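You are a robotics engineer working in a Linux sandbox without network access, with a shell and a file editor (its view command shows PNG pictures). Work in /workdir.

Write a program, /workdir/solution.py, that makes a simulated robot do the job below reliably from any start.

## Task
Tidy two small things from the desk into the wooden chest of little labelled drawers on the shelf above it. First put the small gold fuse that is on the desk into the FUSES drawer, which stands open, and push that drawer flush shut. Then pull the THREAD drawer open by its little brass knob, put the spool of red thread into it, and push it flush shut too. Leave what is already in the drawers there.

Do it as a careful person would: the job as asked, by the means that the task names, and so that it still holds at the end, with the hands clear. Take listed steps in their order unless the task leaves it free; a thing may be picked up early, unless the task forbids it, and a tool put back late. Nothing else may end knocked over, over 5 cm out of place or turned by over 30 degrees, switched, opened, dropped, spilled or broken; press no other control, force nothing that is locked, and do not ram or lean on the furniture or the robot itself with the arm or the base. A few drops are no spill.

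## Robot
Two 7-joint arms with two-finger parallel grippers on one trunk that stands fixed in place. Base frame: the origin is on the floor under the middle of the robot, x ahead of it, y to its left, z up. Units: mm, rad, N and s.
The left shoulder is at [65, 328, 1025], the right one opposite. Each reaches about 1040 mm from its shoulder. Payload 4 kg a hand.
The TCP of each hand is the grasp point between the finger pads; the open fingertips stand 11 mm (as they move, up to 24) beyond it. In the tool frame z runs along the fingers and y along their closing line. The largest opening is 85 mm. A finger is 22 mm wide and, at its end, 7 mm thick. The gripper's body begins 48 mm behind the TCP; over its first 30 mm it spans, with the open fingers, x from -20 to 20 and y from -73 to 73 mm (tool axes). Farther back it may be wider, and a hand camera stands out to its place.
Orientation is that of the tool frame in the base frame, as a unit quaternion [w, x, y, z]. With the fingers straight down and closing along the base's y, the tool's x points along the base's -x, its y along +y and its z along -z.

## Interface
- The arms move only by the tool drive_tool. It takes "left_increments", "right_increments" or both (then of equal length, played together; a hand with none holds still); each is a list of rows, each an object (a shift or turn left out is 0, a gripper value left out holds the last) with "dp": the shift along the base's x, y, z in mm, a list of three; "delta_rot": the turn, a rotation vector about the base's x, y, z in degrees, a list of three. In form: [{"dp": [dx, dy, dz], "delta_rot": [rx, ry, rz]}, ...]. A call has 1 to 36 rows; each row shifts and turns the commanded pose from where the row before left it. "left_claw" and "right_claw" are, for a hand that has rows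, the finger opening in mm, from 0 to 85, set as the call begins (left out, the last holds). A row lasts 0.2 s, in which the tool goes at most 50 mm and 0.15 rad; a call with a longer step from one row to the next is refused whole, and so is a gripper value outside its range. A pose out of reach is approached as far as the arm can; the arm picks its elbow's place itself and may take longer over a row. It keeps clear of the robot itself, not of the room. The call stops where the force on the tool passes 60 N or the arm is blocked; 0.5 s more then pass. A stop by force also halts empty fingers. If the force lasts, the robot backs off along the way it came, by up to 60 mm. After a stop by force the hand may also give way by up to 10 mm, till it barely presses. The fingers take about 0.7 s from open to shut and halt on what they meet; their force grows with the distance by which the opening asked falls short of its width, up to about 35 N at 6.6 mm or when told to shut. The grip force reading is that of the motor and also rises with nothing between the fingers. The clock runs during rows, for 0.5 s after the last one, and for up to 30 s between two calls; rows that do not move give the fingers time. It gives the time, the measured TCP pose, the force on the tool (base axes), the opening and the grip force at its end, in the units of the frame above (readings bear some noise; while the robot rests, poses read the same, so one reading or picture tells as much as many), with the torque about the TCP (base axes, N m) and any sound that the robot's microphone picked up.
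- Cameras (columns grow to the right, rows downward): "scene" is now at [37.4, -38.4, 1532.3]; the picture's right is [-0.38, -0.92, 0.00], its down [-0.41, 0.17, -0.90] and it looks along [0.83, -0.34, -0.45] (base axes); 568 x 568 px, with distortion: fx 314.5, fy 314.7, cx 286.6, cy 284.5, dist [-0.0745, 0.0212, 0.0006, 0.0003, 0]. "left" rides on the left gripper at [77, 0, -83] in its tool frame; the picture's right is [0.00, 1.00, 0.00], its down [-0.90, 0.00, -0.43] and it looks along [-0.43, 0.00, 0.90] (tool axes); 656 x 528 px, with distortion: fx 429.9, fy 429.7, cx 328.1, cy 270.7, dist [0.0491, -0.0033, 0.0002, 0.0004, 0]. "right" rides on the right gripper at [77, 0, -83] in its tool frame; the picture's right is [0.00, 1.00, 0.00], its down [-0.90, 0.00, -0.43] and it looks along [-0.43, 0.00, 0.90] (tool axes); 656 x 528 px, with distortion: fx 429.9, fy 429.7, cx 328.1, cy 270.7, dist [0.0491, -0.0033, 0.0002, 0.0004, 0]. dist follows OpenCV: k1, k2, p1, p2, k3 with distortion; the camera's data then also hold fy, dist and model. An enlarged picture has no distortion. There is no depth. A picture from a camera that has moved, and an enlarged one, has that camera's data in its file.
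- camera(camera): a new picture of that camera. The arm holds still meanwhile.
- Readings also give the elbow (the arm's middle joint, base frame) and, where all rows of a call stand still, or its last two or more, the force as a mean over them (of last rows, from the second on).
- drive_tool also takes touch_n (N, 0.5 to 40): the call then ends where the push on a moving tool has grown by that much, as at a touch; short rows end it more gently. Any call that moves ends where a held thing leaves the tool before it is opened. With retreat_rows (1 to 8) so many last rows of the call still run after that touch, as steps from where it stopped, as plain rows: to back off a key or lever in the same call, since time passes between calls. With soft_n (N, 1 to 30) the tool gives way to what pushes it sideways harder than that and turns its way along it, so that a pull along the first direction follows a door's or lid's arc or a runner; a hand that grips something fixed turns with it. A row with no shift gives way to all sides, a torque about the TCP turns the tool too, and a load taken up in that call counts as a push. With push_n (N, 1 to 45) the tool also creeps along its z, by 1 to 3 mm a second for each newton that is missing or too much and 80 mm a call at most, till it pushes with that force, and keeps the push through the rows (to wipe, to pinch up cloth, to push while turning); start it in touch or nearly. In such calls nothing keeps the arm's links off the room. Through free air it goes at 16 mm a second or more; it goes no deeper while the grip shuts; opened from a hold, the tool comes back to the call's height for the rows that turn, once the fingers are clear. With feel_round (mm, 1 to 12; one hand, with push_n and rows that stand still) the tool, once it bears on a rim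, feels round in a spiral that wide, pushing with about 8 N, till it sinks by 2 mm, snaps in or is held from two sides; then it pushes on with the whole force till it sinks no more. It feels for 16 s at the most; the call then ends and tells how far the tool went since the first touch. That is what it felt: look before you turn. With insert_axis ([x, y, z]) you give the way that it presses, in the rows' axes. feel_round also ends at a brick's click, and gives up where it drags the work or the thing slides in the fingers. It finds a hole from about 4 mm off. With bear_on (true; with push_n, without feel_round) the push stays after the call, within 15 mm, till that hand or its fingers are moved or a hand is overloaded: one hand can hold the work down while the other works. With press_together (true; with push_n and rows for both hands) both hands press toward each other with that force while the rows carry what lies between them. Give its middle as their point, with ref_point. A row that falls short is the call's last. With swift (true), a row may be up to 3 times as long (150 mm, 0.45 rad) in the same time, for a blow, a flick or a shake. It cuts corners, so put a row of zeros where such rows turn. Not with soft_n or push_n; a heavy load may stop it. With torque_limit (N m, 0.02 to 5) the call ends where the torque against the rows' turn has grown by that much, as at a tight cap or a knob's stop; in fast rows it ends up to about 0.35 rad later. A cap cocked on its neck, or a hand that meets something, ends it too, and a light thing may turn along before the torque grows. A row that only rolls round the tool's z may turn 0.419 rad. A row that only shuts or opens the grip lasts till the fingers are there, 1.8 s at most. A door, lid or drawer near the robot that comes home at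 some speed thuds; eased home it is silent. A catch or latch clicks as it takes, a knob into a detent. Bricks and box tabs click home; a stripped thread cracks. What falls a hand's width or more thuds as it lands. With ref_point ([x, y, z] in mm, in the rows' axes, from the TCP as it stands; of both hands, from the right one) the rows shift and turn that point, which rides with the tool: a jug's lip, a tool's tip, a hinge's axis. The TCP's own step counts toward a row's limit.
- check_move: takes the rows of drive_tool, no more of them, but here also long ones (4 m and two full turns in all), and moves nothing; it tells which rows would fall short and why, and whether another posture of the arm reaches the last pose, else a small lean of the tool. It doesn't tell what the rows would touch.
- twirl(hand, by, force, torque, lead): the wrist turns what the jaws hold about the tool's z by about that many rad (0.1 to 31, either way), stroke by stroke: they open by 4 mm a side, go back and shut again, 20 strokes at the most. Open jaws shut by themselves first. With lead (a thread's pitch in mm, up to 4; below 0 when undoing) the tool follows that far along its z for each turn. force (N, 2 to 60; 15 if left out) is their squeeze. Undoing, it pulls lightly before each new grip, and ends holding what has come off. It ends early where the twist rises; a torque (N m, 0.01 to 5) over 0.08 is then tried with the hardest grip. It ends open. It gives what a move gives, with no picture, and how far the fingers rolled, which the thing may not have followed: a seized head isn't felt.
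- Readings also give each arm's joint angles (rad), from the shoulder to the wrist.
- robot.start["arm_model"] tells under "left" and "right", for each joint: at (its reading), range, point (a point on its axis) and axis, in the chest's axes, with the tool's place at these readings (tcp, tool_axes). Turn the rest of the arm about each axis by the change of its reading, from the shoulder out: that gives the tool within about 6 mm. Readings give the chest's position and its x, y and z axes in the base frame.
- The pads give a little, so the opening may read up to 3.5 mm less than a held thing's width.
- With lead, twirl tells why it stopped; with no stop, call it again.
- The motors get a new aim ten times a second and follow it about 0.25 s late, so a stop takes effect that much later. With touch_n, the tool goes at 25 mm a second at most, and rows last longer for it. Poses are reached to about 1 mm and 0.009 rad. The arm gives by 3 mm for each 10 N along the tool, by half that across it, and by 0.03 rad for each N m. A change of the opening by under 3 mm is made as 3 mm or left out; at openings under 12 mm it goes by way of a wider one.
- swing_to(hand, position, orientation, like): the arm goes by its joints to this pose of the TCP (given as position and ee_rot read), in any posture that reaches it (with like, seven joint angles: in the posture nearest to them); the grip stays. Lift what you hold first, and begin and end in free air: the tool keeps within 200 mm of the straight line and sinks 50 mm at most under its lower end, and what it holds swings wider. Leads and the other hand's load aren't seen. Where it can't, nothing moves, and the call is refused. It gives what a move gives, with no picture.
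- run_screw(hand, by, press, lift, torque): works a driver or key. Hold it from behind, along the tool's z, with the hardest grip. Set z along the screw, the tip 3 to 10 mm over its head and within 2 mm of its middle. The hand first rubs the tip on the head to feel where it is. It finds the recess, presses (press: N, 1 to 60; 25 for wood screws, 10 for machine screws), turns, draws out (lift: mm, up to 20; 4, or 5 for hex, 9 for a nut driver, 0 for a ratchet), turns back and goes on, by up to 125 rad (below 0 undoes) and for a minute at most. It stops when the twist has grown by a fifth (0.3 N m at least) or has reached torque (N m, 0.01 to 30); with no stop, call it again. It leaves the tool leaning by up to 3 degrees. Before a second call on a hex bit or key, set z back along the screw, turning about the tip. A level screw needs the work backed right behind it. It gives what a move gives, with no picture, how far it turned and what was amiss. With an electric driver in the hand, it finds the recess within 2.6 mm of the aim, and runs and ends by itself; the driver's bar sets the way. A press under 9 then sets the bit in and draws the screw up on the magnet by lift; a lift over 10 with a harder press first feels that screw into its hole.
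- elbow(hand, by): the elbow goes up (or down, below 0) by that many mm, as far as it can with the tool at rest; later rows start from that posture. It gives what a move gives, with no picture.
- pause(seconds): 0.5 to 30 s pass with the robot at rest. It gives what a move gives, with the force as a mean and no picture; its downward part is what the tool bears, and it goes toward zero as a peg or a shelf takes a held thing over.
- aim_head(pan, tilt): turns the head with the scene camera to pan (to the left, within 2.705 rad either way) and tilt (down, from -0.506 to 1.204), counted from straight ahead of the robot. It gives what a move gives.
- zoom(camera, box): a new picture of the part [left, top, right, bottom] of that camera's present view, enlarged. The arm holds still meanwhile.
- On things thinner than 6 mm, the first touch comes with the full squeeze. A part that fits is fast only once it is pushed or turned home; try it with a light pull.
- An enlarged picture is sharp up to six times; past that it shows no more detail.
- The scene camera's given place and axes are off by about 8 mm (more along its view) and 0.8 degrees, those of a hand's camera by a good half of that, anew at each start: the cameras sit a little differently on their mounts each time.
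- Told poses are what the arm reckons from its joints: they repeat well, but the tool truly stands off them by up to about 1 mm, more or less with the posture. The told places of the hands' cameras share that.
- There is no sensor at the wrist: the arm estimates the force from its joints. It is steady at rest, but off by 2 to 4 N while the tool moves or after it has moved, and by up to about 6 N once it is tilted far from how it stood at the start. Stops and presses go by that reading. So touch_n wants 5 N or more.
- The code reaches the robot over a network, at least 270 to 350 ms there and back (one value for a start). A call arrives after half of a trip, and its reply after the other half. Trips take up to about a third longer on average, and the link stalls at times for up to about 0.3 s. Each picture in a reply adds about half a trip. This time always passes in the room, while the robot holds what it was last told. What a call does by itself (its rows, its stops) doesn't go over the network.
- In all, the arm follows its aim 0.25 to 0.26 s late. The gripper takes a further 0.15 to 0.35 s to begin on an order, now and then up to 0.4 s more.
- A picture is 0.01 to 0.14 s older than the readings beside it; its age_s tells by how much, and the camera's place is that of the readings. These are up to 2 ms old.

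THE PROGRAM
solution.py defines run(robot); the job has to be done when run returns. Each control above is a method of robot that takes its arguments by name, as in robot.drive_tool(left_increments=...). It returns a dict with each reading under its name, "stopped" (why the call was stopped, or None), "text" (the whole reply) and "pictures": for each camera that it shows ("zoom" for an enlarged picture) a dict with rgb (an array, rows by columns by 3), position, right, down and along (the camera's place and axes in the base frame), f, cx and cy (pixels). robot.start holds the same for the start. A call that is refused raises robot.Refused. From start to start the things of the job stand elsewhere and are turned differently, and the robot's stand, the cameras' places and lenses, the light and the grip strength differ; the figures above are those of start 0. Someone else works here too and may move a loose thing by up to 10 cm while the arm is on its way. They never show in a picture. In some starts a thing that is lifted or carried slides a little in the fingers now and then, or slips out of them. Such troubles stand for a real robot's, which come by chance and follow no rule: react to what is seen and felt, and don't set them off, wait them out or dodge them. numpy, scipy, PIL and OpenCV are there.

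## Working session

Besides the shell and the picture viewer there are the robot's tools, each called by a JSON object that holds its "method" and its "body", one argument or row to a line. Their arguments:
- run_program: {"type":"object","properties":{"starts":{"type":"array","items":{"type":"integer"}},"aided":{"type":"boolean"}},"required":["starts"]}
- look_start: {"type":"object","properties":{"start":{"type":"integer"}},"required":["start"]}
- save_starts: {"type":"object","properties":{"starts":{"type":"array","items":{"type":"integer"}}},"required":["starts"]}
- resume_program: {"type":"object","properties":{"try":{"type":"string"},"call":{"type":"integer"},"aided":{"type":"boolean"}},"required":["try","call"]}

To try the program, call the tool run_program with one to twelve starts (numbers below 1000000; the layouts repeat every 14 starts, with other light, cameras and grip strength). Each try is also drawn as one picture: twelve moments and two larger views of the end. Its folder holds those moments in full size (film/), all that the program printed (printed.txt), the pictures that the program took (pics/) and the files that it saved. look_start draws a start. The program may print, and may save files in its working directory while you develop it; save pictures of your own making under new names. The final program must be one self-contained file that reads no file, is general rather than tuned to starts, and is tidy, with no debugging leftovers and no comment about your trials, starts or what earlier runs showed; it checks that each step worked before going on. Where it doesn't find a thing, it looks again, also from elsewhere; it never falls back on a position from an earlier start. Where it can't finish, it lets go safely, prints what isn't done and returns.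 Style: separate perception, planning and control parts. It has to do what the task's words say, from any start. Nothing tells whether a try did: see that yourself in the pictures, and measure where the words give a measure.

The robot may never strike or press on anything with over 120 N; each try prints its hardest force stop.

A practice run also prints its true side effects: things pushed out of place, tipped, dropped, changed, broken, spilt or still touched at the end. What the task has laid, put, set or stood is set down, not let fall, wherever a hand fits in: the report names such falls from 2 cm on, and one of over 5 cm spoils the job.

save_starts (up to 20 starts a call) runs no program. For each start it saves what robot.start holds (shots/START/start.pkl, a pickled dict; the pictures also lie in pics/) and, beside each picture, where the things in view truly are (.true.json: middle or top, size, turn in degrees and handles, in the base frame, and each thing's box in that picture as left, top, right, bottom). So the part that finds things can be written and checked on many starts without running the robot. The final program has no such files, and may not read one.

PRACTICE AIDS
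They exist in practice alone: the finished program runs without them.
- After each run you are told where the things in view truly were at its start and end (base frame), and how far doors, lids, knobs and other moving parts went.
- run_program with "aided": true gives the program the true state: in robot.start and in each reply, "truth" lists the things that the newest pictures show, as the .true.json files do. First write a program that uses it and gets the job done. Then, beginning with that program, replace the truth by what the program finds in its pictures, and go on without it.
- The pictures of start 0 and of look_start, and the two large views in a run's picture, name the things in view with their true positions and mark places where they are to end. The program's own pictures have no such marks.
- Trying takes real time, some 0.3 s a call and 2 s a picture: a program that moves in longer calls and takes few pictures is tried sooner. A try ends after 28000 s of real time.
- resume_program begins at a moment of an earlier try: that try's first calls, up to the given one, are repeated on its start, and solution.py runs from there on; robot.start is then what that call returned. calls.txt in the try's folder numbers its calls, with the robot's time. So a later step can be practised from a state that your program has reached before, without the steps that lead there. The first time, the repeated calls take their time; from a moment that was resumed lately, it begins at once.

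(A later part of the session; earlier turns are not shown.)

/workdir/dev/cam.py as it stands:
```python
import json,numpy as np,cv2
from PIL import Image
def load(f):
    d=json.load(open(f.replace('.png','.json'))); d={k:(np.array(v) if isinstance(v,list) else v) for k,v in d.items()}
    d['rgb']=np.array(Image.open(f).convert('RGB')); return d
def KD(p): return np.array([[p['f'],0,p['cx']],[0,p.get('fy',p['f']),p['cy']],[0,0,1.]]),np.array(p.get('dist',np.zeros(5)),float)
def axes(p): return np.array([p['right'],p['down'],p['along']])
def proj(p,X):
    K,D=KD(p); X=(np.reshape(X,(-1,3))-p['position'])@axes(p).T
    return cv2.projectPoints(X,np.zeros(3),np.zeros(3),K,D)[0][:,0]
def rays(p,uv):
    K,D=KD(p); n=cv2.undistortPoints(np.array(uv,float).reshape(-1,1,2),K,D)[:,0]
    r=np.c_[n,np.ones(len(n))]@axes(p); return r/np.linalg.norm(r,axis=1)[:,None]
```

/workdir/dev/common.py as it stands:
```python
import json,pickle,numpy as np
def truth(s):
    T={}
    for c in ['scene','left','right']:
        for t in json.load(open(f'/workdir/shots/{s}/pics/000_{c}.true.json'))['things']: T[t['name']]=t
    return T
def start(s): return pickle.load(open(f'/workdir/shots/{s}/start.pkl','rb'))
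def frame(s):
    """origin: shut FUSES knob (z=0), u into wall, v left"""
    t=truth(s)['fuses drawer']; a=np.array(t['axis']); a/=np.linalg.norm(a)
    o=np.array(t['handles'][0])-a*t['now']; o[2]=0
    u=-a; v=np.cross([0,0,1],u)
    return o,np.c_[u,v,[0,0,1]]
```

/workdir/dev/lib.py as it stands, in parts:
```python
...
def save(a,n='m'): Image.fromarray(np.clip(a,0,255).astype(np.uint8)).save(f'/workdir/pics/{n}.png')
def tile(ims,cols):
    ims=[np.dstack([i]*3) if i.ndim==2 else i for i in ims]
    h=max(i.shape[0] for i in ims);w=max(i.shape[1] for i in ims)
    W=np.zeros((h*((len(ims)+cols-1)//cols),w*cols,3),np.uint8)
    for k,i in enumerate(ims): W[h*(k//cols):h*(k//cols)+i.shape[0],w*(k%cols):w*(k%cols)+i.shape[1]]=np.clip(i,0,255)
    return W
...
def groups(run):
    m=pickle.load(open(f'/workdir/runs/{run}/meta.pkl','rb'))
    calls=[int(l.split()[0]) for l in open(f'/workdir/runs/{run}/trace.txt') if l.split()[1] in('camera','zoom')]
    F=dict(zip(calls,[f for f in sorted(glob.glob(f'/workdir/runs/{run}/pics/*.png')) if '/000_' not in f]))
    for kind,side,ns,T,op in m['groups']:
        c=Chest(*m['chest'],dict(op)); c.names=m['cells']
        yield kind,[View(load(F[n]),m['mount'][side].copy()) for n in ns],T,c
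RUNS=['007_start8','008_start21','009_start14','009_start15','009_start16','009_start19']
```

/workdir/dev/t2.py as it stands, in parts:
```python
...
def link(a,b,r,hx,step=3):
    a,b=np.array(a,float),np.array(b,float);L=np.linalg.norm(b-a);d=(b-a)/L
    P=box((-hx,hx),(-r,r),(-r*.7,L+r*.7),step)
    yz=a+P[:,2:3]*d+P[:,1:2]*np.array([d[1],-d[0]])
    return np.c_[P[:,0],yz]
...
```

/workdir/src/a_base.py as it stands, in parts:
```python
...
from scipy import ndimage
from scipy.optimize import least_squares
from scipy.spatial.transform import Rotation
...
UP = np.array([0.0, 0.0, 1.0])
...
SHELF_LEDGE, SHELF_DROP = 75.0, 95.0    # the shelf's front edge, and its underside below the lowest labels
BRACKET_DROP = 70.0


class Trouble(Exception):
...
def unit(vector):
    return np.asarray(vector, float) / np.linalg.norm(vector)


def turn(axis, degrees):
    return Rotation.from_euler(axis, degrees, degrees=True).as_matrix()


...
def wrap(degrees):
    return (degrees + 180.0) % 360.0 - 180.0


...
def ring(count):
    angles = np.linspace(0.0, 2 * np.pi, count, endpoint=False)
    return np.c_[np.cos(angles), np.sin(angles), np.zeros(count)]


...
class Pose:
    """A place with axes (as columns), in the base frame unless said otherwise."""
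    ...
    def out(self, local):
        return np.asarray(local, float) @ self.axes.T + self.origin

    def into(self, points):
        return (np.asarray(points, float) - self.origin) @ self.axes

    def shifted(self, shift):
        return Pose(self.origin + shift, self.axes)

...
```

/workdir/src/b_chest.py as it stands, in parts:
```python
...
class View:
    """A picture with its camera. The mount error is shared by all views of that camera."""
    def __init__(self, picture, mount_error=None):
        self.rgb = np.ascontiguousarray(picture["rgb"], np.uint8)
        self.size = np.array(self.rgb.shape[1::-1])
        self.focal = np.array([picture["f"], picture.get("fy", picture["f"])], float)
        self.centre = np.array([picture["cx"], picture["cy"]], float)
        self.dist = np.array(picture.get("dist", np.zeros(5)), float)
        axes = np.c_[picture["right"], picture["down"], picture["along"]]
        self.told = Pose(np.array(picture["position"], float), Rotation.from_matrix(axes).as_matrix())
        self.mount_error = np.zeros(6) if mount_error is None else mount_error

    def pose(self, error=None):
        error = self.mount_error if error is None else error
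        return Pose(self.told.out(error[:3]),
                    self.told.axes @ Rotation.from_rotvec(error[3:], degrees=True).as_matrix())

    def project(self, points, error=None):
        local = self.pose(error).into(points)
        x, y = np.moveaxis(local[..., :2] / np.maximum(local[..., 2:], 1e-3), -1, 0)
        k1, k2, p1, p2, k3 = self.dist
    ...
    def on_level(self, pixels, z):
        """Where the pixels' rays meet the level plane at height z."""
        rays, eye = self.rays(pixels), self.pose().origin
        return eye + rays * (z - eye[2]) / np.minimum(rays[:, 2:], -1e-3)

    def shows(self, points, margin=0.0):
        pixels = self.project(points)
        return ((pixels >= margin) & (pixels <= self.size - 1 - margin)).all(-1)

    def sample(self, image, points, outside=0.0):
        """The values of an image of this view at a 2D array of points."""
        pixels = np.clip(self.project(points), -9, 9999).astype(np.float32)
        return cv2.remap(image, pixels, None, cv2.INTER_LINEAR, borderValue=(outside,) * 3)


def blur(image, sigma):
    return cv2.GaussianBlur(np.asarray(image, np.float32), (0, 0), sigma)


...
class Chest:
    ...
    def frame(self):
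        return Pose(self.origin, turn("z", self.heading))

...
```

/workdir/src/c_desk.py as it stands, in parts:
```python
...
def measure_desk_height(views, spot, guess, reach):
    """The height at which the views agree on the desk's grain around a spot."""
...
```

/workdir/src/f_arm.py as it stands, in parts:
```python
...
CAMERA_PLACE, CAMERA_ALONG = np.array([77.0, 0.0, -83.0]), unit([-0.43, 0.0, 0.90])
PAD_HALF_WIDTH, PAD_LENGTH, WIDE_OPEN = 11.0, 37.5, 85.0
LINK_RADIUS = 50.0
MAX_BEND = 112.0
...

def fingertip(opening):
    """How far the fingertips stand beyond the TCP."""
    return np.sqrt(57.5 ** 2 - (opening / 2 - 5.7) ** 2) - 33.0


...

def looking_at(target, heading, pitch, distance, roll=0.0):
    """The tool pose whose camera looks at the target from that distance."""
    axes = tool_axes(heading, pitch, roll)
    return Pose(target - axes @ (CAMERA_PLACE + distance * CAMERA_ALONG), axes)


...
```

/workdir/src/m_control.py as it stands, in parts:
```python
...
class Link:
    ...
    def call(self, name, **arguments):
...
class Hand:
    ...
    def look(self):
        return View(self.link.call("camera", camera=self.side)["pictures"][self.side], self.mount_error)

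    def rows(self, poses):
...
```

View /workdir/pics/m.png

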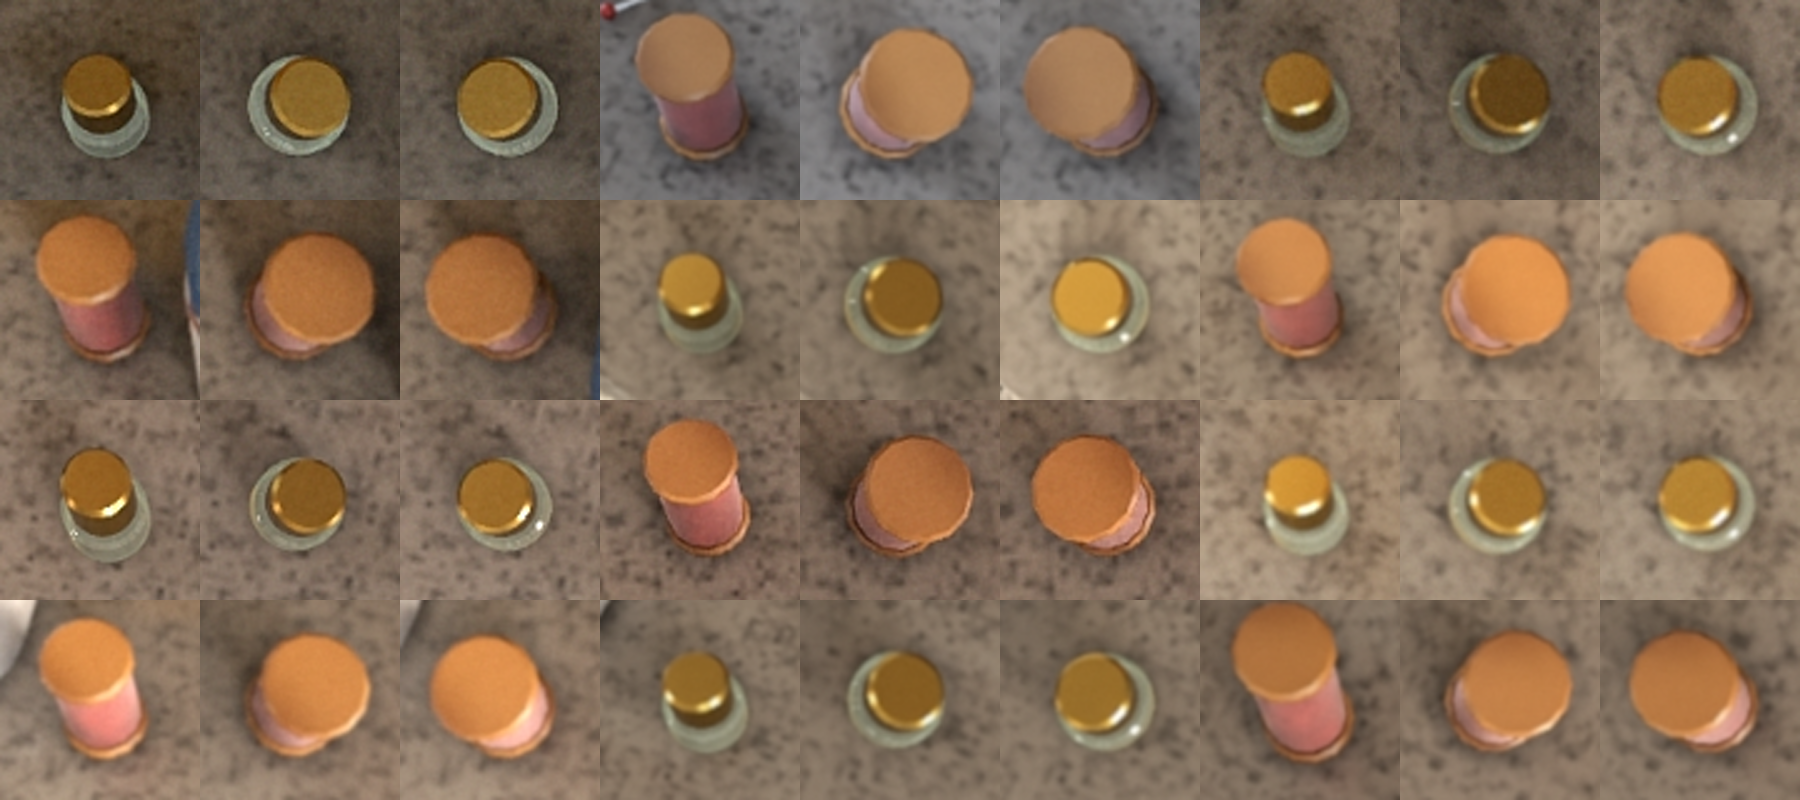

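```bash
cd /workdir && python3 - <<'E'
# move the hand's shape into the shapes part
s=open('src/f_arm.py').read()
a=s.index("def fingertip"); b=s.index("def looking_at")
s=s[:a]+s[b:]
s=s.replace('''PAD_HALF_WIDTH, PAD_LENGTH, WIDE_OPEN = 11.0, 37.5, 85.0
''','')
open('src/f_arm.py','w').write(s)
s=open('src/a_base.py').read()
s=s.replace("from scipy.optimize import least_squares","from scipy.optimize import least_squares, minimize")
s=s.replace("BRACKET_DROP = 70.0\n","BRACKET_DROP = 70.0\nPAD_HALF_WIDTH, PAD_LENGTH, WIDE_OPEN = 11.0, 37.5, 85.0\n")
s=s.rstrip()+'''


@dataclass(frozen=True)
class Colour:
    """A hue (degrees) and its spread, and the least strength of it, against a grey ground."""
    hue: float
    spread: float
    strength: float


@dataclass(frozen=True)
class Kind:
    """A small thing as a stack of cylinders (colour, radius, bottom, top) about its middle."""
    name: str
    parts: tuple
    grip_heights: tuple     # of the fingers' lowest corner over its lower end, best first
    max_tilt: float         # at which it may be let go in the drawer

    @property
    def colours(self):
        return list(dict.fromkeys(part[0] for part in self.parts))

    @property
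    def radius(self):
        return max(part[1] for part in self.parts)

    @property
    def half_height(self):
        return self.parts[-1][3]

    @property
    def reversible(self):
        return self.parts[0][:2] == self.parts[-1][:2]

    def rims(self, count=24):
        """For each part, points round its two ends."""
        return np.array([np.vstack([ring(count) * radius + [0, 0, z] for z in (bottom, top)])
                         for _, radius, bottom, top in self.parts])

    def points(self):
        return np.vstack([ring(24) * radius + [0, 0, z] for _, radius, bottom, top in self.parts
                          for z in np.linspace(bottom, top, int((top - bottom) / 5) + 2)])


BRASS, GLASS = Colour(60.0, 15.0, 0.32), Colour(180.0, 45.0, 0.1)
WOOD, RED = Colour(35.0, 15.0, 0.28), Colour(-8.0, 24.0, 0.22)
FUSE = Kind("fuse", ((GLASS, 14.0, -14.0, -3.0), (BRASS, 10.5, -3.0, 14.0)), (14.5,), 45.0)
SPOOL = Kind("spool", ((WOOD, 15.0, -22.0, -19.0), (RED, 13.0, -19.0, 19.0), (WOOD, 15.0, 19.0, 22.0)),
             (26.0, 30.0), 10.0)


def fingertip(opening):
    """How far the fingertips stand beyond the TCP."""
    return np.sqrt(57.5 ** 2 - (opening / 2 - 5.7) ** 2) - 33.0


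def box_points(x, y, z, step=3.0):
    spans = [np.linspace(low, high, int(np.ceil((high - low) / step)) + 1) for low, high in (x, y, z)]
    points = np.reshape(np.meshgrid(*spans), (3, -1)).T
    return points[((points == points.min(0)) | (points == points.max(0))).any(1)]


def bar_points(start, end, half_thickness, half_width):
    """A link of a finger, between two places in the tool's y and z."""
    length, along = np.linalg.norm(np.subtract(end, start)), unit(np.subtract(end, start))
    points = box_points((-half_width, half_width), (-half_thickness, half_thickness),
                        (-0.7 * half_thickness, length + 0.7 * half_thickness))
    return np.c_[points[:, 0], start + points[:, 2:] * along + points[:, 1:2] * [along[1], -along[0]]]


@lru_cache(None)
def finger_parts(opening):
    """Points on the outside of each link of the two fingers, in the tool frame."""
    half, tip = opening / 2, fingertip(opening)
    swing = np.arctan2(half - 5.7, tip + 33.0) - np.arctan2(37.0, 44.0)
    crank = (30.6 + 31.5 * np.cos(swing) - 3.8 * np.sin(swing), -83.5 - 31.5 * np.sin(swing) - 3.8 * np.cos(swing))
    knuckle, heel = (half + 25.5, tip - 51.0), (half + 7.5, tip - 44.5)
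    parts = [box_points((-PAD_HALF_WIDTH, PAD_HALF_WIDTH), (half, half + 7), (tip - PAD_LENGTH, tip)),
             box_points((-8, 8), (half + 7, half + 13), (tip - 40, tip - 6)),
             bar_points(knuckle, crank, 5.5, 13.5), bar_points((13.2, -77.5), heel, 6.0, 19.5),
             bar_points(heel, knuckle, 6.0, 8.0)]
    return parts + [part * [1, -1, 1] for part in parts]


@lru_cache(None)
def hand_points(opening):
    """Points on the outside of the gripper, its camera and the wrist, in the tool frame."""
    rounds = [(39, z) for z in range(-97, -140, -8)] + [(46, z) for z in range(-140, -300, -12)]
    boxes = [((-20, 20), (-42, 42), (-97, -63)), ((-68, -38), (-20, 20), (-117, -78)),
             ((66, 102), (-21, 21), (-100, -61)), ((40, 80), (-47, 47), (-160, -135))]
    return np.vstack(finger_parts(opening) + [ring(32) * radius + [0, 0, z] for radius, z in rounds]
                     + [box_points(*box, step=6.0) for box in boxes])


'''
open('src/a_base.py','w').write(s)
s=open('src/b_chest.py').read()
s=s.replace('''        self.mount_error = np.zeros(6) if mount_error is None else mount_error
''','''        self.mount_error = np.zeros(6) if mount_error is None else mount_error
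        self.clear = np.ones(self.rgb.shape[:2], np.float32)

    def hide(self, parts):
        """Mark the pixels that these convex parts (of the robot's own hand) cover."""
        for points in parts:
            hull = cv2.convexHull(np.clip(self.project(points), -2000, 2000).astype(np.int32))
            cv2.fillConvexPoly(self.clear, hull, 0.0)
        self.clear = cv2.erode(self.clear, np.ones((9, 9), np.uint8))
''')
open('src/b_chest.py','w').write(s)
s=open('src/m_control.py').read()
s=s.replace('''        return View(self.link.call("camera", camera=self.side)["pictures"][self.side], self.mount_error)
''','''        view = View(self.link.call("camera", camera=self.side)["pictures"][self.side], self.mount_error)
        view.hide([self.pose.out(part) for part in finger_parts(round(self.opening))])
        return view
''')
open('src/m_control.py','w').write(s)
s=open('dev/lib.py').read()
s=s.replace("[View(load(F[n]),m['mount'][side].copy()) for n in ns]","[hview(F[n],m['mount'][side].copy()) for n in ns]")
s+='''
def tool_of(v):
    A=np.array([[0,1,0],[-.9031,0,-.4294],[-.4294,0,.9031]]).T
    R=v.told.axes@A.T; return Pose(v.told.origin-R@[77,0,-83],R)
def hview(f,mount,w=85):
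    v=View(load(f),mount); v.hide([tool_of(v).out(p) for p in finger_parts(w)]); return v
'''
open('dev/lib.py','w').write(s)
E
cat > src/c_things.py <<'E'
# ======================================================================================
# Perception: the fuse and the spool
# ======================================================================================

CROP_REACH, CROP_SIZE = 46.0, 72        # mm round a thing, and pixels across them


def tints(view):
    """Hue and strength of each pixel's colour as a complex number, with the usual grey at 0."""
    red, green, blue = np.moveaxis(np.log(blur(view.rgb, 0.7) + 6.0), -1, 0)
    tint = 2.0 * (red - green) + 1j * (green - blue)
    usable = (view.clear > 0) & (green > np.log(45.0)) & (red < np.log(245.0))
    return tint - ground_tint(tint[usable], 0.25 + 0.12j, 0.5)


def ground_tint(values, guess, reach):
    near = values[np.abs(values - guess) < reach]
    return np.median(near.real) + 1j * np.median(near.imag) if len(near) > 200 else guess


def colour_share(tint, colour):
    """How surely each pixel has the colour, from 0 to 1."""
    off_hue = wrap(np.degrees(np.angle(tint)) - colour.hue) / colour.spread
    return (np.clip(np.abs(tint) / colour.strength - 0.5, 0.0, 1.0) / (1.0 + off_hue ** 6)).astype(np.float32)


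class Crop:
    """The part of a view round one place, as evidence for the colours of a kind of thing."""

    def __init__(self, view, tint, kind, place):
        self.view, self.kind, self.eye, self.rims = view, kind, view.pose().origin, kind.rims()
        self.middle = view.project(place)
        self.step = 2 * CROP_REACH / CROP_SIZE * view.focal[0] / max(view.pose().into(place)[2], 30.0)
        span = (np.arange(CROP_SIZE) - (CROP_SIZE - 1) / 2) * self.step
        grid = (np.dstack(np.meshgrid(span, span)) + self.middle).astype(np.float32)
        real, imag, self.clear = (cv2.remap(np.float32(image), grid, None, cv2.INTER_LINEAR)
                                  for image in (tint.real, tint.imag, view.clear))
        local = real + 1j * imag
        local -= ground_tint(local[self.clear > 0.99], 0.0, 0.3)
        self.shares = np.array([colour_share(local, colour) for colour in kind.colours])
        self.evidence = (2.0 * self.shares - 1.0) * self.clear

    def draw(self, pose):
        """For each colour, how much of each pixel a thing at that pose covers with it."""
        fine = 3
        pixels = ((self.view.project(pose.out(self.rims)) - self.middle) / self.step + CROP_SIZE / 2) * fine - 0.5
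        height, parts, colours = pose.into(self.eye)[2], self.kind.parts, self.kind.colours
        canvas = np.zeros((CROP_SIZE * fine, CROP_SIZE * fine), np.uint8)
        for k in sorted(range(len(parts)), key=lambda k: -max(parts[k][2] - height, height - parts[k][3])):
            hull = cv2.convexHull(np.round(np.clip(pixels[k], -999, 999) * 16).astype(np.int32))
            cv2.fillConvexPoly(canvas, hull, 1 + colours.index(parts[k][0]), shift=4)
        return np.array([cv2.resize(np.float32(canvas == 1 + k), (CROP_SIZE, CROP_SIZE), interpolation=cv2.INTER_AREA)
                         for k in range(len(colours))])

    def support(self, pose):
        return float((self.draw(pose) * self.evidence).sum())

    def tally(self, pose):
        """Per colour: pixels expected, of these found, and found just outside of the thing."""
        drawn = self.draw(pose)
        whole = np.uint8(drawn.sum(0) > 0.5)
        halo = cv2.dilate(whole, np.ones((13, 13), np.uint8)) - cv2.dilate(whole, np.ones((3, 3), np.uint8))
        return (np.array([drawn, drawn * self.shares, halo * self.shares]) * self.clear).sum((2, 3))


@dataclass
class Sighting:
    """A thing's pose (its middle, with z along its axis), and how well the pictures bear it out."""
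    pose: Pose
    likeness: float

    @property
    def lying(self):
        return abs(self.pose.axes[2, 2]) < 0.5


def best_fit(crops, pose_of, steps, penalty=lambda x: 0.0):
    """The pose, among those that pose_of makes from a few numbers, that the crops support most."""
    def cost(x):
        return penalty(x) - sum(crop.support(pose_of(x)) for crop in crops)

    simplex = np.vstack([np.zeros(len(steps)), np.diag(steps)])
    fit = minimize(cost, simplex[0], method="Nelder-Mead",
                   options={"initial_simplex": simplex, "xatol": 0.15, "fatol": 1.0, "maxfev": 60 * len(steps)})
    pose = pose_of(fit.x)
    expected, found, astray = sum(crop.tally(pose) for crop in crops)
    overall = (found.sum() - astray.sum()) / max(expected.sum(), 100.0 * len(crops))
    weakest = ((found + 10.0) / (expected + 10.0)).min()
    return Sighting(pose, float(overall * min(1.0, 0.5 + weakest)))


def resting_poses(kind, place):
    """The ways in which a thing may rest on a place of the desk: on either end, or lying."""
    ends = [np.eye(3)] if kind.reversible else [np.eye(3), turn("x", 180.0)]
    headings = np.arange(0.0, 180.0 if kind.reversible else 360.0, 45.0)
    return ([Pose(place + kind.half_height * UP, axes) for axes in ends]
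            + [Pose(place + kind.radius * UP, turn("z", heading) @ turn("y", 90.0)) for heading in headings])


def fit_resting(views, tint_maps, kind, starts):
    """Slide a thing, and turn it if it lies, from these poses till it fits the views best."""
    crops = [Crop(view, tint, kind, starts[0].origin) for view, tint in zip(views, tint_maps)]
    shifts = np.vstack([np.zeros(3), 7.0 * ring(6), 14.0 * ring(10)])
    scored = [max(((sum(crop.support(start.shifted(shift)) for crop in crops), k) for k, shift in enumerate(shifts)))
              for start in starts]
    sightings = []
    for index in np.argsort([-support for support, _ in scored])[:3]:
        start = starts[index].shifted(shifts[scored[index][1]])
        sightings.append(best_fit(crops, lambda x: Pose(start.origin + [*x[:2], 0.0], turn("z", 4 * x[2:].sum()) @ start.axes),
                                  [3.0] * (3 if Sighting(start, 0.0).lying else 2)))
    return max(sightings, key=lambda sighting: sighting.likeness)


def find_things(view, kind, desk_z):
    """Sightings, best first, of what looks like a thing of that kind resting on the desk."""
    tint, eye, level = tints(view), view.pose().origin, desk_z + kind.half_height
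    mask = np.uint8(sum(colour_share(tint, colour) for colour in kind.colours) * view.clear > 0.5)
    mask = cv2.morphologyEx(cv2.morphologyEx(mask, cv2.MORPH_CLOSE, np.ones((3, 3), np.uint8)),
                            cv2.MORPH_OPEN, np.ones((5, 5), np.uint8))
    _, _, stats, middles = cv2.connectedComponentsWithStats(mask)
    blobs = []
    for area, middle in zip(stats[1:, cv2.CC_STAT_AREA], middles[1:]):
        place = view.on_level(middle, level)[0]
        size = area * (view.pose().into(place)[2] / view.focal[0]) ** 2 / (4 * kind.radius * kind.half_height)
        if 0.15 < size < 3.0 and np.linalg.norm(place - eye) < 1000.0:
            blobs.append((abs(np.log(size / 0.9)), np.r_[place[:2], desk_z]))
    blobs.sort(key=lambda blob: blob[0])
    sightings = [fit_resting([view], [tint], kind, resting_poses(kind, place)) for _, place in blobs[:8]]
    return sorted(sightings, key=lambda sighting: -sighting.likeness)


E
cd dev && cat > t9.py <<'E'
from lib import *
import time
for r in RUNS:
    for kind,vs,T,c in groups(r):
        if kind=='search':
            for v in vs:
              for K,n in((FUSE,'plug fuse'),(SPOOL,'thread spool')):
                t=time.time(); S=find_things(v,K,750.); C=np.array(T[n]['centre'])
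                print(r[4:],K.name,'vis' if v.shows(C,5) and v.sample(v.clear,C[None,None])[0,0]>0 else '---',[(int(np.linalg.norm((s.pose.origin-C)[:2])),round(s.likeness,2),'UL'[int(s.lying)]) for s in S[:4]],len(S),round(time.time()-t,1))
        if kind.startswith('survey'):
            C=np.array(T[kind[7:]]['centre']); K=FUSE if 'fuse' in kind else SPOOL; t=time.time()
            z=measure_desk_height(vs,C,750,70); tm=[tints(v) for v in vs]
            s=fit_resting(vs,tm,K,resting_poses(K,np.r_[C[:2]+[8,-6],z]))
            print('   survey',K.name,s.pose.origin-C,s.pose.axes[2,2],round(s.likeness,2),[round(fit_resting([v],[m],K,[s.pose]).likeness,2) for v,m in zip(vs,tm)],round(time.time()-t,1))
E
python3 t9.py
```

```text
start8 fuse vis [(9, 0.79, 'U'), (460, 0.66, 'L'), (357, 0.37, 'U'), (399, 0.2, 'U')] 8 0.4
start8 spool vis [(5, 0.91, 'U'), (711, 0.69, 'L'), (496, 0.2, 'U'), (148, 0.12, 'L')] 5 0.3
start8 fuse vis [(12, 0.8, 'U'), (413, 0.46, 'L'), (585, 0.19, 'L'), (565, 0.15, 'L')] 8 0.4
start8 spool vis [(3, 0.9, 'U'), (432, 0.29, 'L'), (607, 0.08, 'L'), (609, 0.06, 'L')] 8 0.4
   survey fuse [ 0.14 -0.35  0.5 ] 1.0 0.8 [0.83, 0.87, 0.87, 0.89] 0.4
   survey spool [ 0.57  0.66 -0.25] 1.0 0.89 [0.88, 0.88, 0.92, 0.9] 0.4
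start21 fuse vis [(6, 0.78, 'U'), (173, 0.17, 'L'), (385, 0.16, 'L'), (387, 0.03, 'L')] 8 0.5
start21 spool vis [(220, 0.01, 'U'), (659, 0.0, 'L')] 2 0.1
start21 fuse vis [(789, 0.41, 'L'), (775, 0.33, 'L'), (745, 0.21, 'L'), (606, 0.11, 'L')] 8 0.5
start21 spool vis [(366, 0.28, 'L'), (277, 0.13, 'L'), (250, 0.0, 'L'), (286, 0.0, 'L')] 8 0.4
   survey fuse [ 0.5  -0.43  0.25] 1.0 0.83 [0.85, 0.82, 0.84, 0.83] 0.4
   survey spool [ 0.18 -0.11  0.  ] 1.0 0.81 [0.75, 0.65, 0.9, 0.89] 0.5
start14 fuse vis [(5, 0.86, 'U'), (707, 0.36, 'L'), (660, 0.16, 'L'), (381, 0.0, 'L')] 7 0.4
start14 spool vis [(5, 0.89, 'U'), (581, 0.08, 'L'), (324, 0.0, 'L')] 3 0.2
start14 fuse vis [(7, 0.8, 'U'), (560, 0.42, 'L'), (373, 0.12, 'L'), (601, 0.1, 'L')] 8 0.4
start14 spool vis [(7, 0.86, 'U'), (206, 0.1, 'L'), (551, 0.0, 'L')] 3 0.2
   survey fuse [0.46 1.41 1.25] 1.0 0.83 [0.84, 0.82, 0.83, 0.82] 0.5
   survey spool [ 0.87  0.8  -0.25] 1.0 0.9 [0.88, 0.89, 0.92, 0.91] 0.4
start15 fuse vis [(3, 0.83, 'U'), (402, 0.63, 'L'), (80, 0.14, 'L'), (102, 0.13, 'U')] 6 0.4
start15 spool vis [(5, 0.91, 'U'), (610, 0.58, 'L'), (639, 0.17, 'U'), (143, 0.1, 'U')] 6 0.3
start15 fuse --- [(66, 0.5, 'L'), (988, 0.44, 'L'), (1060, 0.39, 'L'), (584, 0.15, 'L')] 8 0.5
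start15 spool vis [(3, 0.87, 'U'), (364, 0.29, 'L'), (127, 0.11, 'L'), (99, 0.09, 'U')] 7 0.4
   survey fuse [ 0.45 -0.31  0.75] 1.0 0.84 [0.85, 0.83, 0.86, 0.84] 0.5
   survey spool [ 0.36 -0.16  0.5 ] 1.0 0.89 [0.89, 0.87, 0.9, 0.92] 0.4
start16 fuse vis [(5, 0.76, 'U'), (539, 0.66, 'L'), (484, 0.31, 'L'), (571, 0.07, 'U')] 5 0.3
start16 spool vis [(7, 0.85, 'U'), (729, 0.48, 'L'), (589, 0.07, 'L'), (212, 0.0, 'L')] 4 0.3
start16 fuse vis [(767, 0.41, 'L'), (767, 0.33, 'L'), (720, 0.22, 'L'), (739, 0.13, 'U')] 5 0.3
start16 spool vis [(7, 0.85, 'U'), (394, 0.24, 'L'), (258, 0.12, 'L'), (249, 0.04, 'U')] 8 0.4
   survey fuse [ 0.6  -0.37  0.  ] 1.0 0.81 [0.82, 0.79, 0.83, 0.81] 0.5
   survey spool [ 0.63 -0.06 -0.5 ] 1.0 0.87 [0.88, 0.88, 0.9, 0.88] 0.5
start19 fuse vis [(7, 0.84, 'U'), (577, 0.18, 'L'), (524, 0.15, 'L')] 3 0.2
start19 spool vis [(4, 0.87, 'U'), (581, 0.03, 'L'), (337, 0.02, 'U'), (658, 0.0, 'L')] 4 0.2
start19 fuse vis [(464, 0.93, 'L'), (7, 0.79, 'U'), (404, 0.67, 'L'), (440, 0.42, 'L')] 8 0.5
start19 spool vis [(5, 0.86, 'U'), (383, 0.46, 'L'), (156, 0.12, 'L'), (377, 0.0, 'L')] 8 0.4
   survey fuse [ 1.51 -0.5   0.  ] 1.0 0.83 [0.83, 0.82, 0.84, 0.83] 0.5
   survey spool [ 1.17 -0.3  -0.5 ] 1.0 0.88 [0.89, 0.87, 0.88, 0.89] 0.5
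```

```bash
cd /workdir && python3 - <<'E'
s=open('src/c_things.py').read()
a=s.index("def tints"); b=s.index("def colour_share")
s=s[:a]+'''def tints(view):
    """Hue and strength of each pixel's colour as a complex number, against the greyish ground around it."""
    red, green, blue = np.moveaxis(np.log(blur(view.rgb, 0.7) + 6.0), -1, 0)
    tint = 2.0 * (red - green) + 1j * (green - blue)
    usable = (view.clear > 0) & (green > np.log(40.0)) & (red < np.log(245.0))
    greyish = tint[usable & (np.abs(tint - (0.25 + 0.12j)) < 0.5)]
    tint -= np.median(greyish.real) + 1j * np.median(greyish.imag) if len(greyish) > 500 else 0.25 + 0.12j
    ground = np.zeros_like(tint)
    for reach in (0.25, 0.18):
        weight = np.float32(usable & (np.abs(tint - ground) < reach))
        ground = (blur(weight * tint.real, 22.0) + 1j * blur(weight * tint.imag, 22.0)) / (blur(weight, 22.0) + 0.01)
    return tint - ground


'''+s[b:]
s=s.replace('''    return (np.clip(np.abs(tint) / colour.strength - 0.5, 0.0, 1.0) / (1.0 + off_hue ** 6)).astype(np.float32)
''','''    strength = np.abs(tint) / colour.strength
    return np.float32(np.clip(np.minimum(strength - 0.5, colour.excess - strength), 0.0, 1.0) / (1.0 + off_hue ** 6))
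''')
s=s.replace('''        local = real + 1j * imag
        local -= ground_tint(local[self.clear > 0.99], 0.0, 0.3)
        self.shares = np.array([colour_share(local, colour) for colour in kind.colours])
''','''        self.shares = np.array([colour_share(real + 1j * imag, colour) for colour in kind.colours])
        self.tinted = np.clip(np.hypot(real, imag) / 0.3 - 0.7, 0.0, 1.0)
''')
a=s.index("    def tally"); b=s.index("@dataclass\nclass Sighting")
s=s[:a]+'''    def tally(self, pose):
        """Pixels expected and pixels found: for each colour, and last for the grey ground round the thing."""
        drawn = self.draw(pose)
        whole = np.uint8(drawn.sum(0) > 0.5)
        halo = cv2.dilate(whole, np.ones((13, 13), np.uint8)) - cv2.dilate(whole, np.ones((3, 3), np.uint8))
        expected = np.array([*drawn, halo]) * self.clear
        return np.array([expected, expected * [*self.shares, 1.0 - self.tinted]]).sum((2, 3))


'''+s[b:]
a=s.index("    expected, found, astray"); b=s.index("def resting_poses")
s=s[:a]+'''    expected, found = sum(crop.tally(pose) for crop in crops)
    overall = found[:-1].sum() / max(expected[:-1].sum(), 150.0 * len(crops))
    shares = (found + 10.0) / (expected + 10.0)
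    return Sighting(pose, float(overall * min(1.0, 0.5 + shares[:-1].min()) * min(1.0, 0.1 + shares[-1])))


'''+s[b:]
open('src/c_things.py','w').write(s)
s=open('src/a_base.py').read()
s=s.replace('''    """A hue (degrees) and its spread, and the least strength of it, against a grey ground."""''','''    """A hue (degrees) and its spread, its least strength against a grey ground, and the most as a multiple."""''').replace("    strength: float\n","    strength: float\n    excess: float\n")
s=s.replace("Colour(60.0, 15.0, 0.32), Colour(180.0, 45.0, 0.1)","Colour(60.0, 15.0, 0.32, 6.0), Colour(180.0, 45.0, 0.1, 7.0)").replace("Colour(35.0, 15.0, 0.28), Colour(-8.0, 24.0, 0.22)","Colour(35.0, 15.0, 0.28, 5.0), Colour(-8.0, 24.0, 0.22, 14.0)")
open('src/a_base.py','w').write(s)
E
cd dev && cat > t9.py <<'E'
from lib import *
import time
ims=[]
def crop(v,p):
    q=v.project(p).round().astype(int); return cv2.resize(np.pad(v.rgb,((80,80),(80,80),(0,0)))[q[1]+40:q[1]+120,q[0]+40:q[0]+120],(160,160))
for r in RUNS:
    print(r[4:],end=' ')
    for kind,vs,T,c in groups(r):
        if kind=='search':
            for v in vs:
              for K,n in((FUSE,'plug fuse'),(SPOOL,'thread spool')):
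                t=time.time(); S=find_things(v,K,750.); C=np.array(T[n]['centre'])
                d=[np.linalg.norm((s.pose.origin-C)[:2]) for s in S]
                good=[s.likeness for s,e in zip(S,d) if e<20]; bad=[s for s,e in zip(S,d) if e>=20]
                print('%s %.2f/%.2f'%(K.name[0],max(good+[0]),max([s.likeness for s in bad]+[0])),end=' ')
                if not good: ims.append(crop(v,C)//2)
                ims+=[crop(v,s.pose.origin) for s in bad if s.likeness>.35]
        if kind.startswith('survey'):
            C=np.array(T[kind[7:]]['centre']); K=FUSE if 'fuse' in kind else SPOOL; t=time.time()
            z=measure_desk_height(vs,C,750,70); tm=[tints(v) for v in vs]
            s=fit_resting(vs,tm,K,resting_poses(K,np.r_[C[:2]+[8,-6],z]))
            print('|',K.name,(s.pose.origin-C).round(1),round(s.likeness,2),end=' ')
    print()
import re
for f,K,w in [('005_start9/pics/081_right',SPOOL,0),('005_start9/pics/072_right',SPOOL,44),('005_start9/pics/010_left',FUSE,44),('005_start9/pics/010_left',SPOOL,44),('005_start0/pics/010_right',FUSE,44)]:
    v=hview(f'../runs/{f}.png',np.zeros(6),w); S=find_things(v,K,760.); print(f,[(s.pose.origin.round(),s.pose.axes[:,2].round(1),round(s.likeness,2)) for s in S[:2]])
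save(tile(ims,8))
E
python3 t9.py
```

```text
start8 f 0.80/0.98 s 0.91/0.30 f 0.78/0.63 s 0.90/0.30 | fuse [ 0.1 -0.4  0.5] 0.91 | spool [ 0.6  0.7 -0.2] 0.89 
start21 f 0.82/0.44 s 0.73/0.45 f 0.43/0.76 s 0.79/0.55 | fuse [ 0.4 -0.3  0.2] 0.83 | spool [0.1 0.  0. ] 0.9 
start14 f 0.85/0.35 s 0.89/0.26 f 0.79/0.88 s 0.86/0.62 | fuse [0.5 1.4 1.2] 0.81 | spool [ 0.9  0.8 -0.2] 0.9 
start15 f 0.83/0.93 s 0.92/0.76 f 0.00/0.63 s 0.88/0.34 | fuse [ 0.4 -0.3  0.8] 0.83 | spool [ 0.4 -0.2  0.5] 0.89 
start16 f 0.76/0.79 s 0.85/0.21 f 0.00/0.65 s 0.88/0.68 | fuse [ 0.6 -0.4  0. ] 0.8 | spool [ 0.6 -0.  -0.5] 0.87 
start19 f 0.89/0.39 s 0.86/0.12 f 0.79/0.48 s 0.87/0.53 | fuse [ 1.6 -0.5  0. ] 0.83 | spool [ 1.1 -0.2 -0.5] 0.88 
005_start9/pics/081_right [(array([638.,  44., 775.]), array([0.6, 0.8, 0. ]), 0.94), (array([913., -36., 775.]), array([ 0.7, -0.7,  0. ]), 0.67)]
005_start9/pics/072_right [(array([616.,  16., 782.]), array([0., 0., 1.]), 0.9), (array([1003.,  -20.,  775.]), array([1. , 0.2, 0. ]), 0.46)]
005_start9/pics/010_left [(array([641.,  99., 774.]), array([0., 0., 1.]), 0.89), (array([772., 169., 774.]), array([ 0., -0., -1.]), 0.13)]
005_start9/pics/010_left [(array([610.,  13., 782.]), array([0., 0., 1.]), 0.94)]
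005_start0/pics/010_right [(array([ 672., -141.,  774.]), array([0., 0., 1.]), 0.87)]
```

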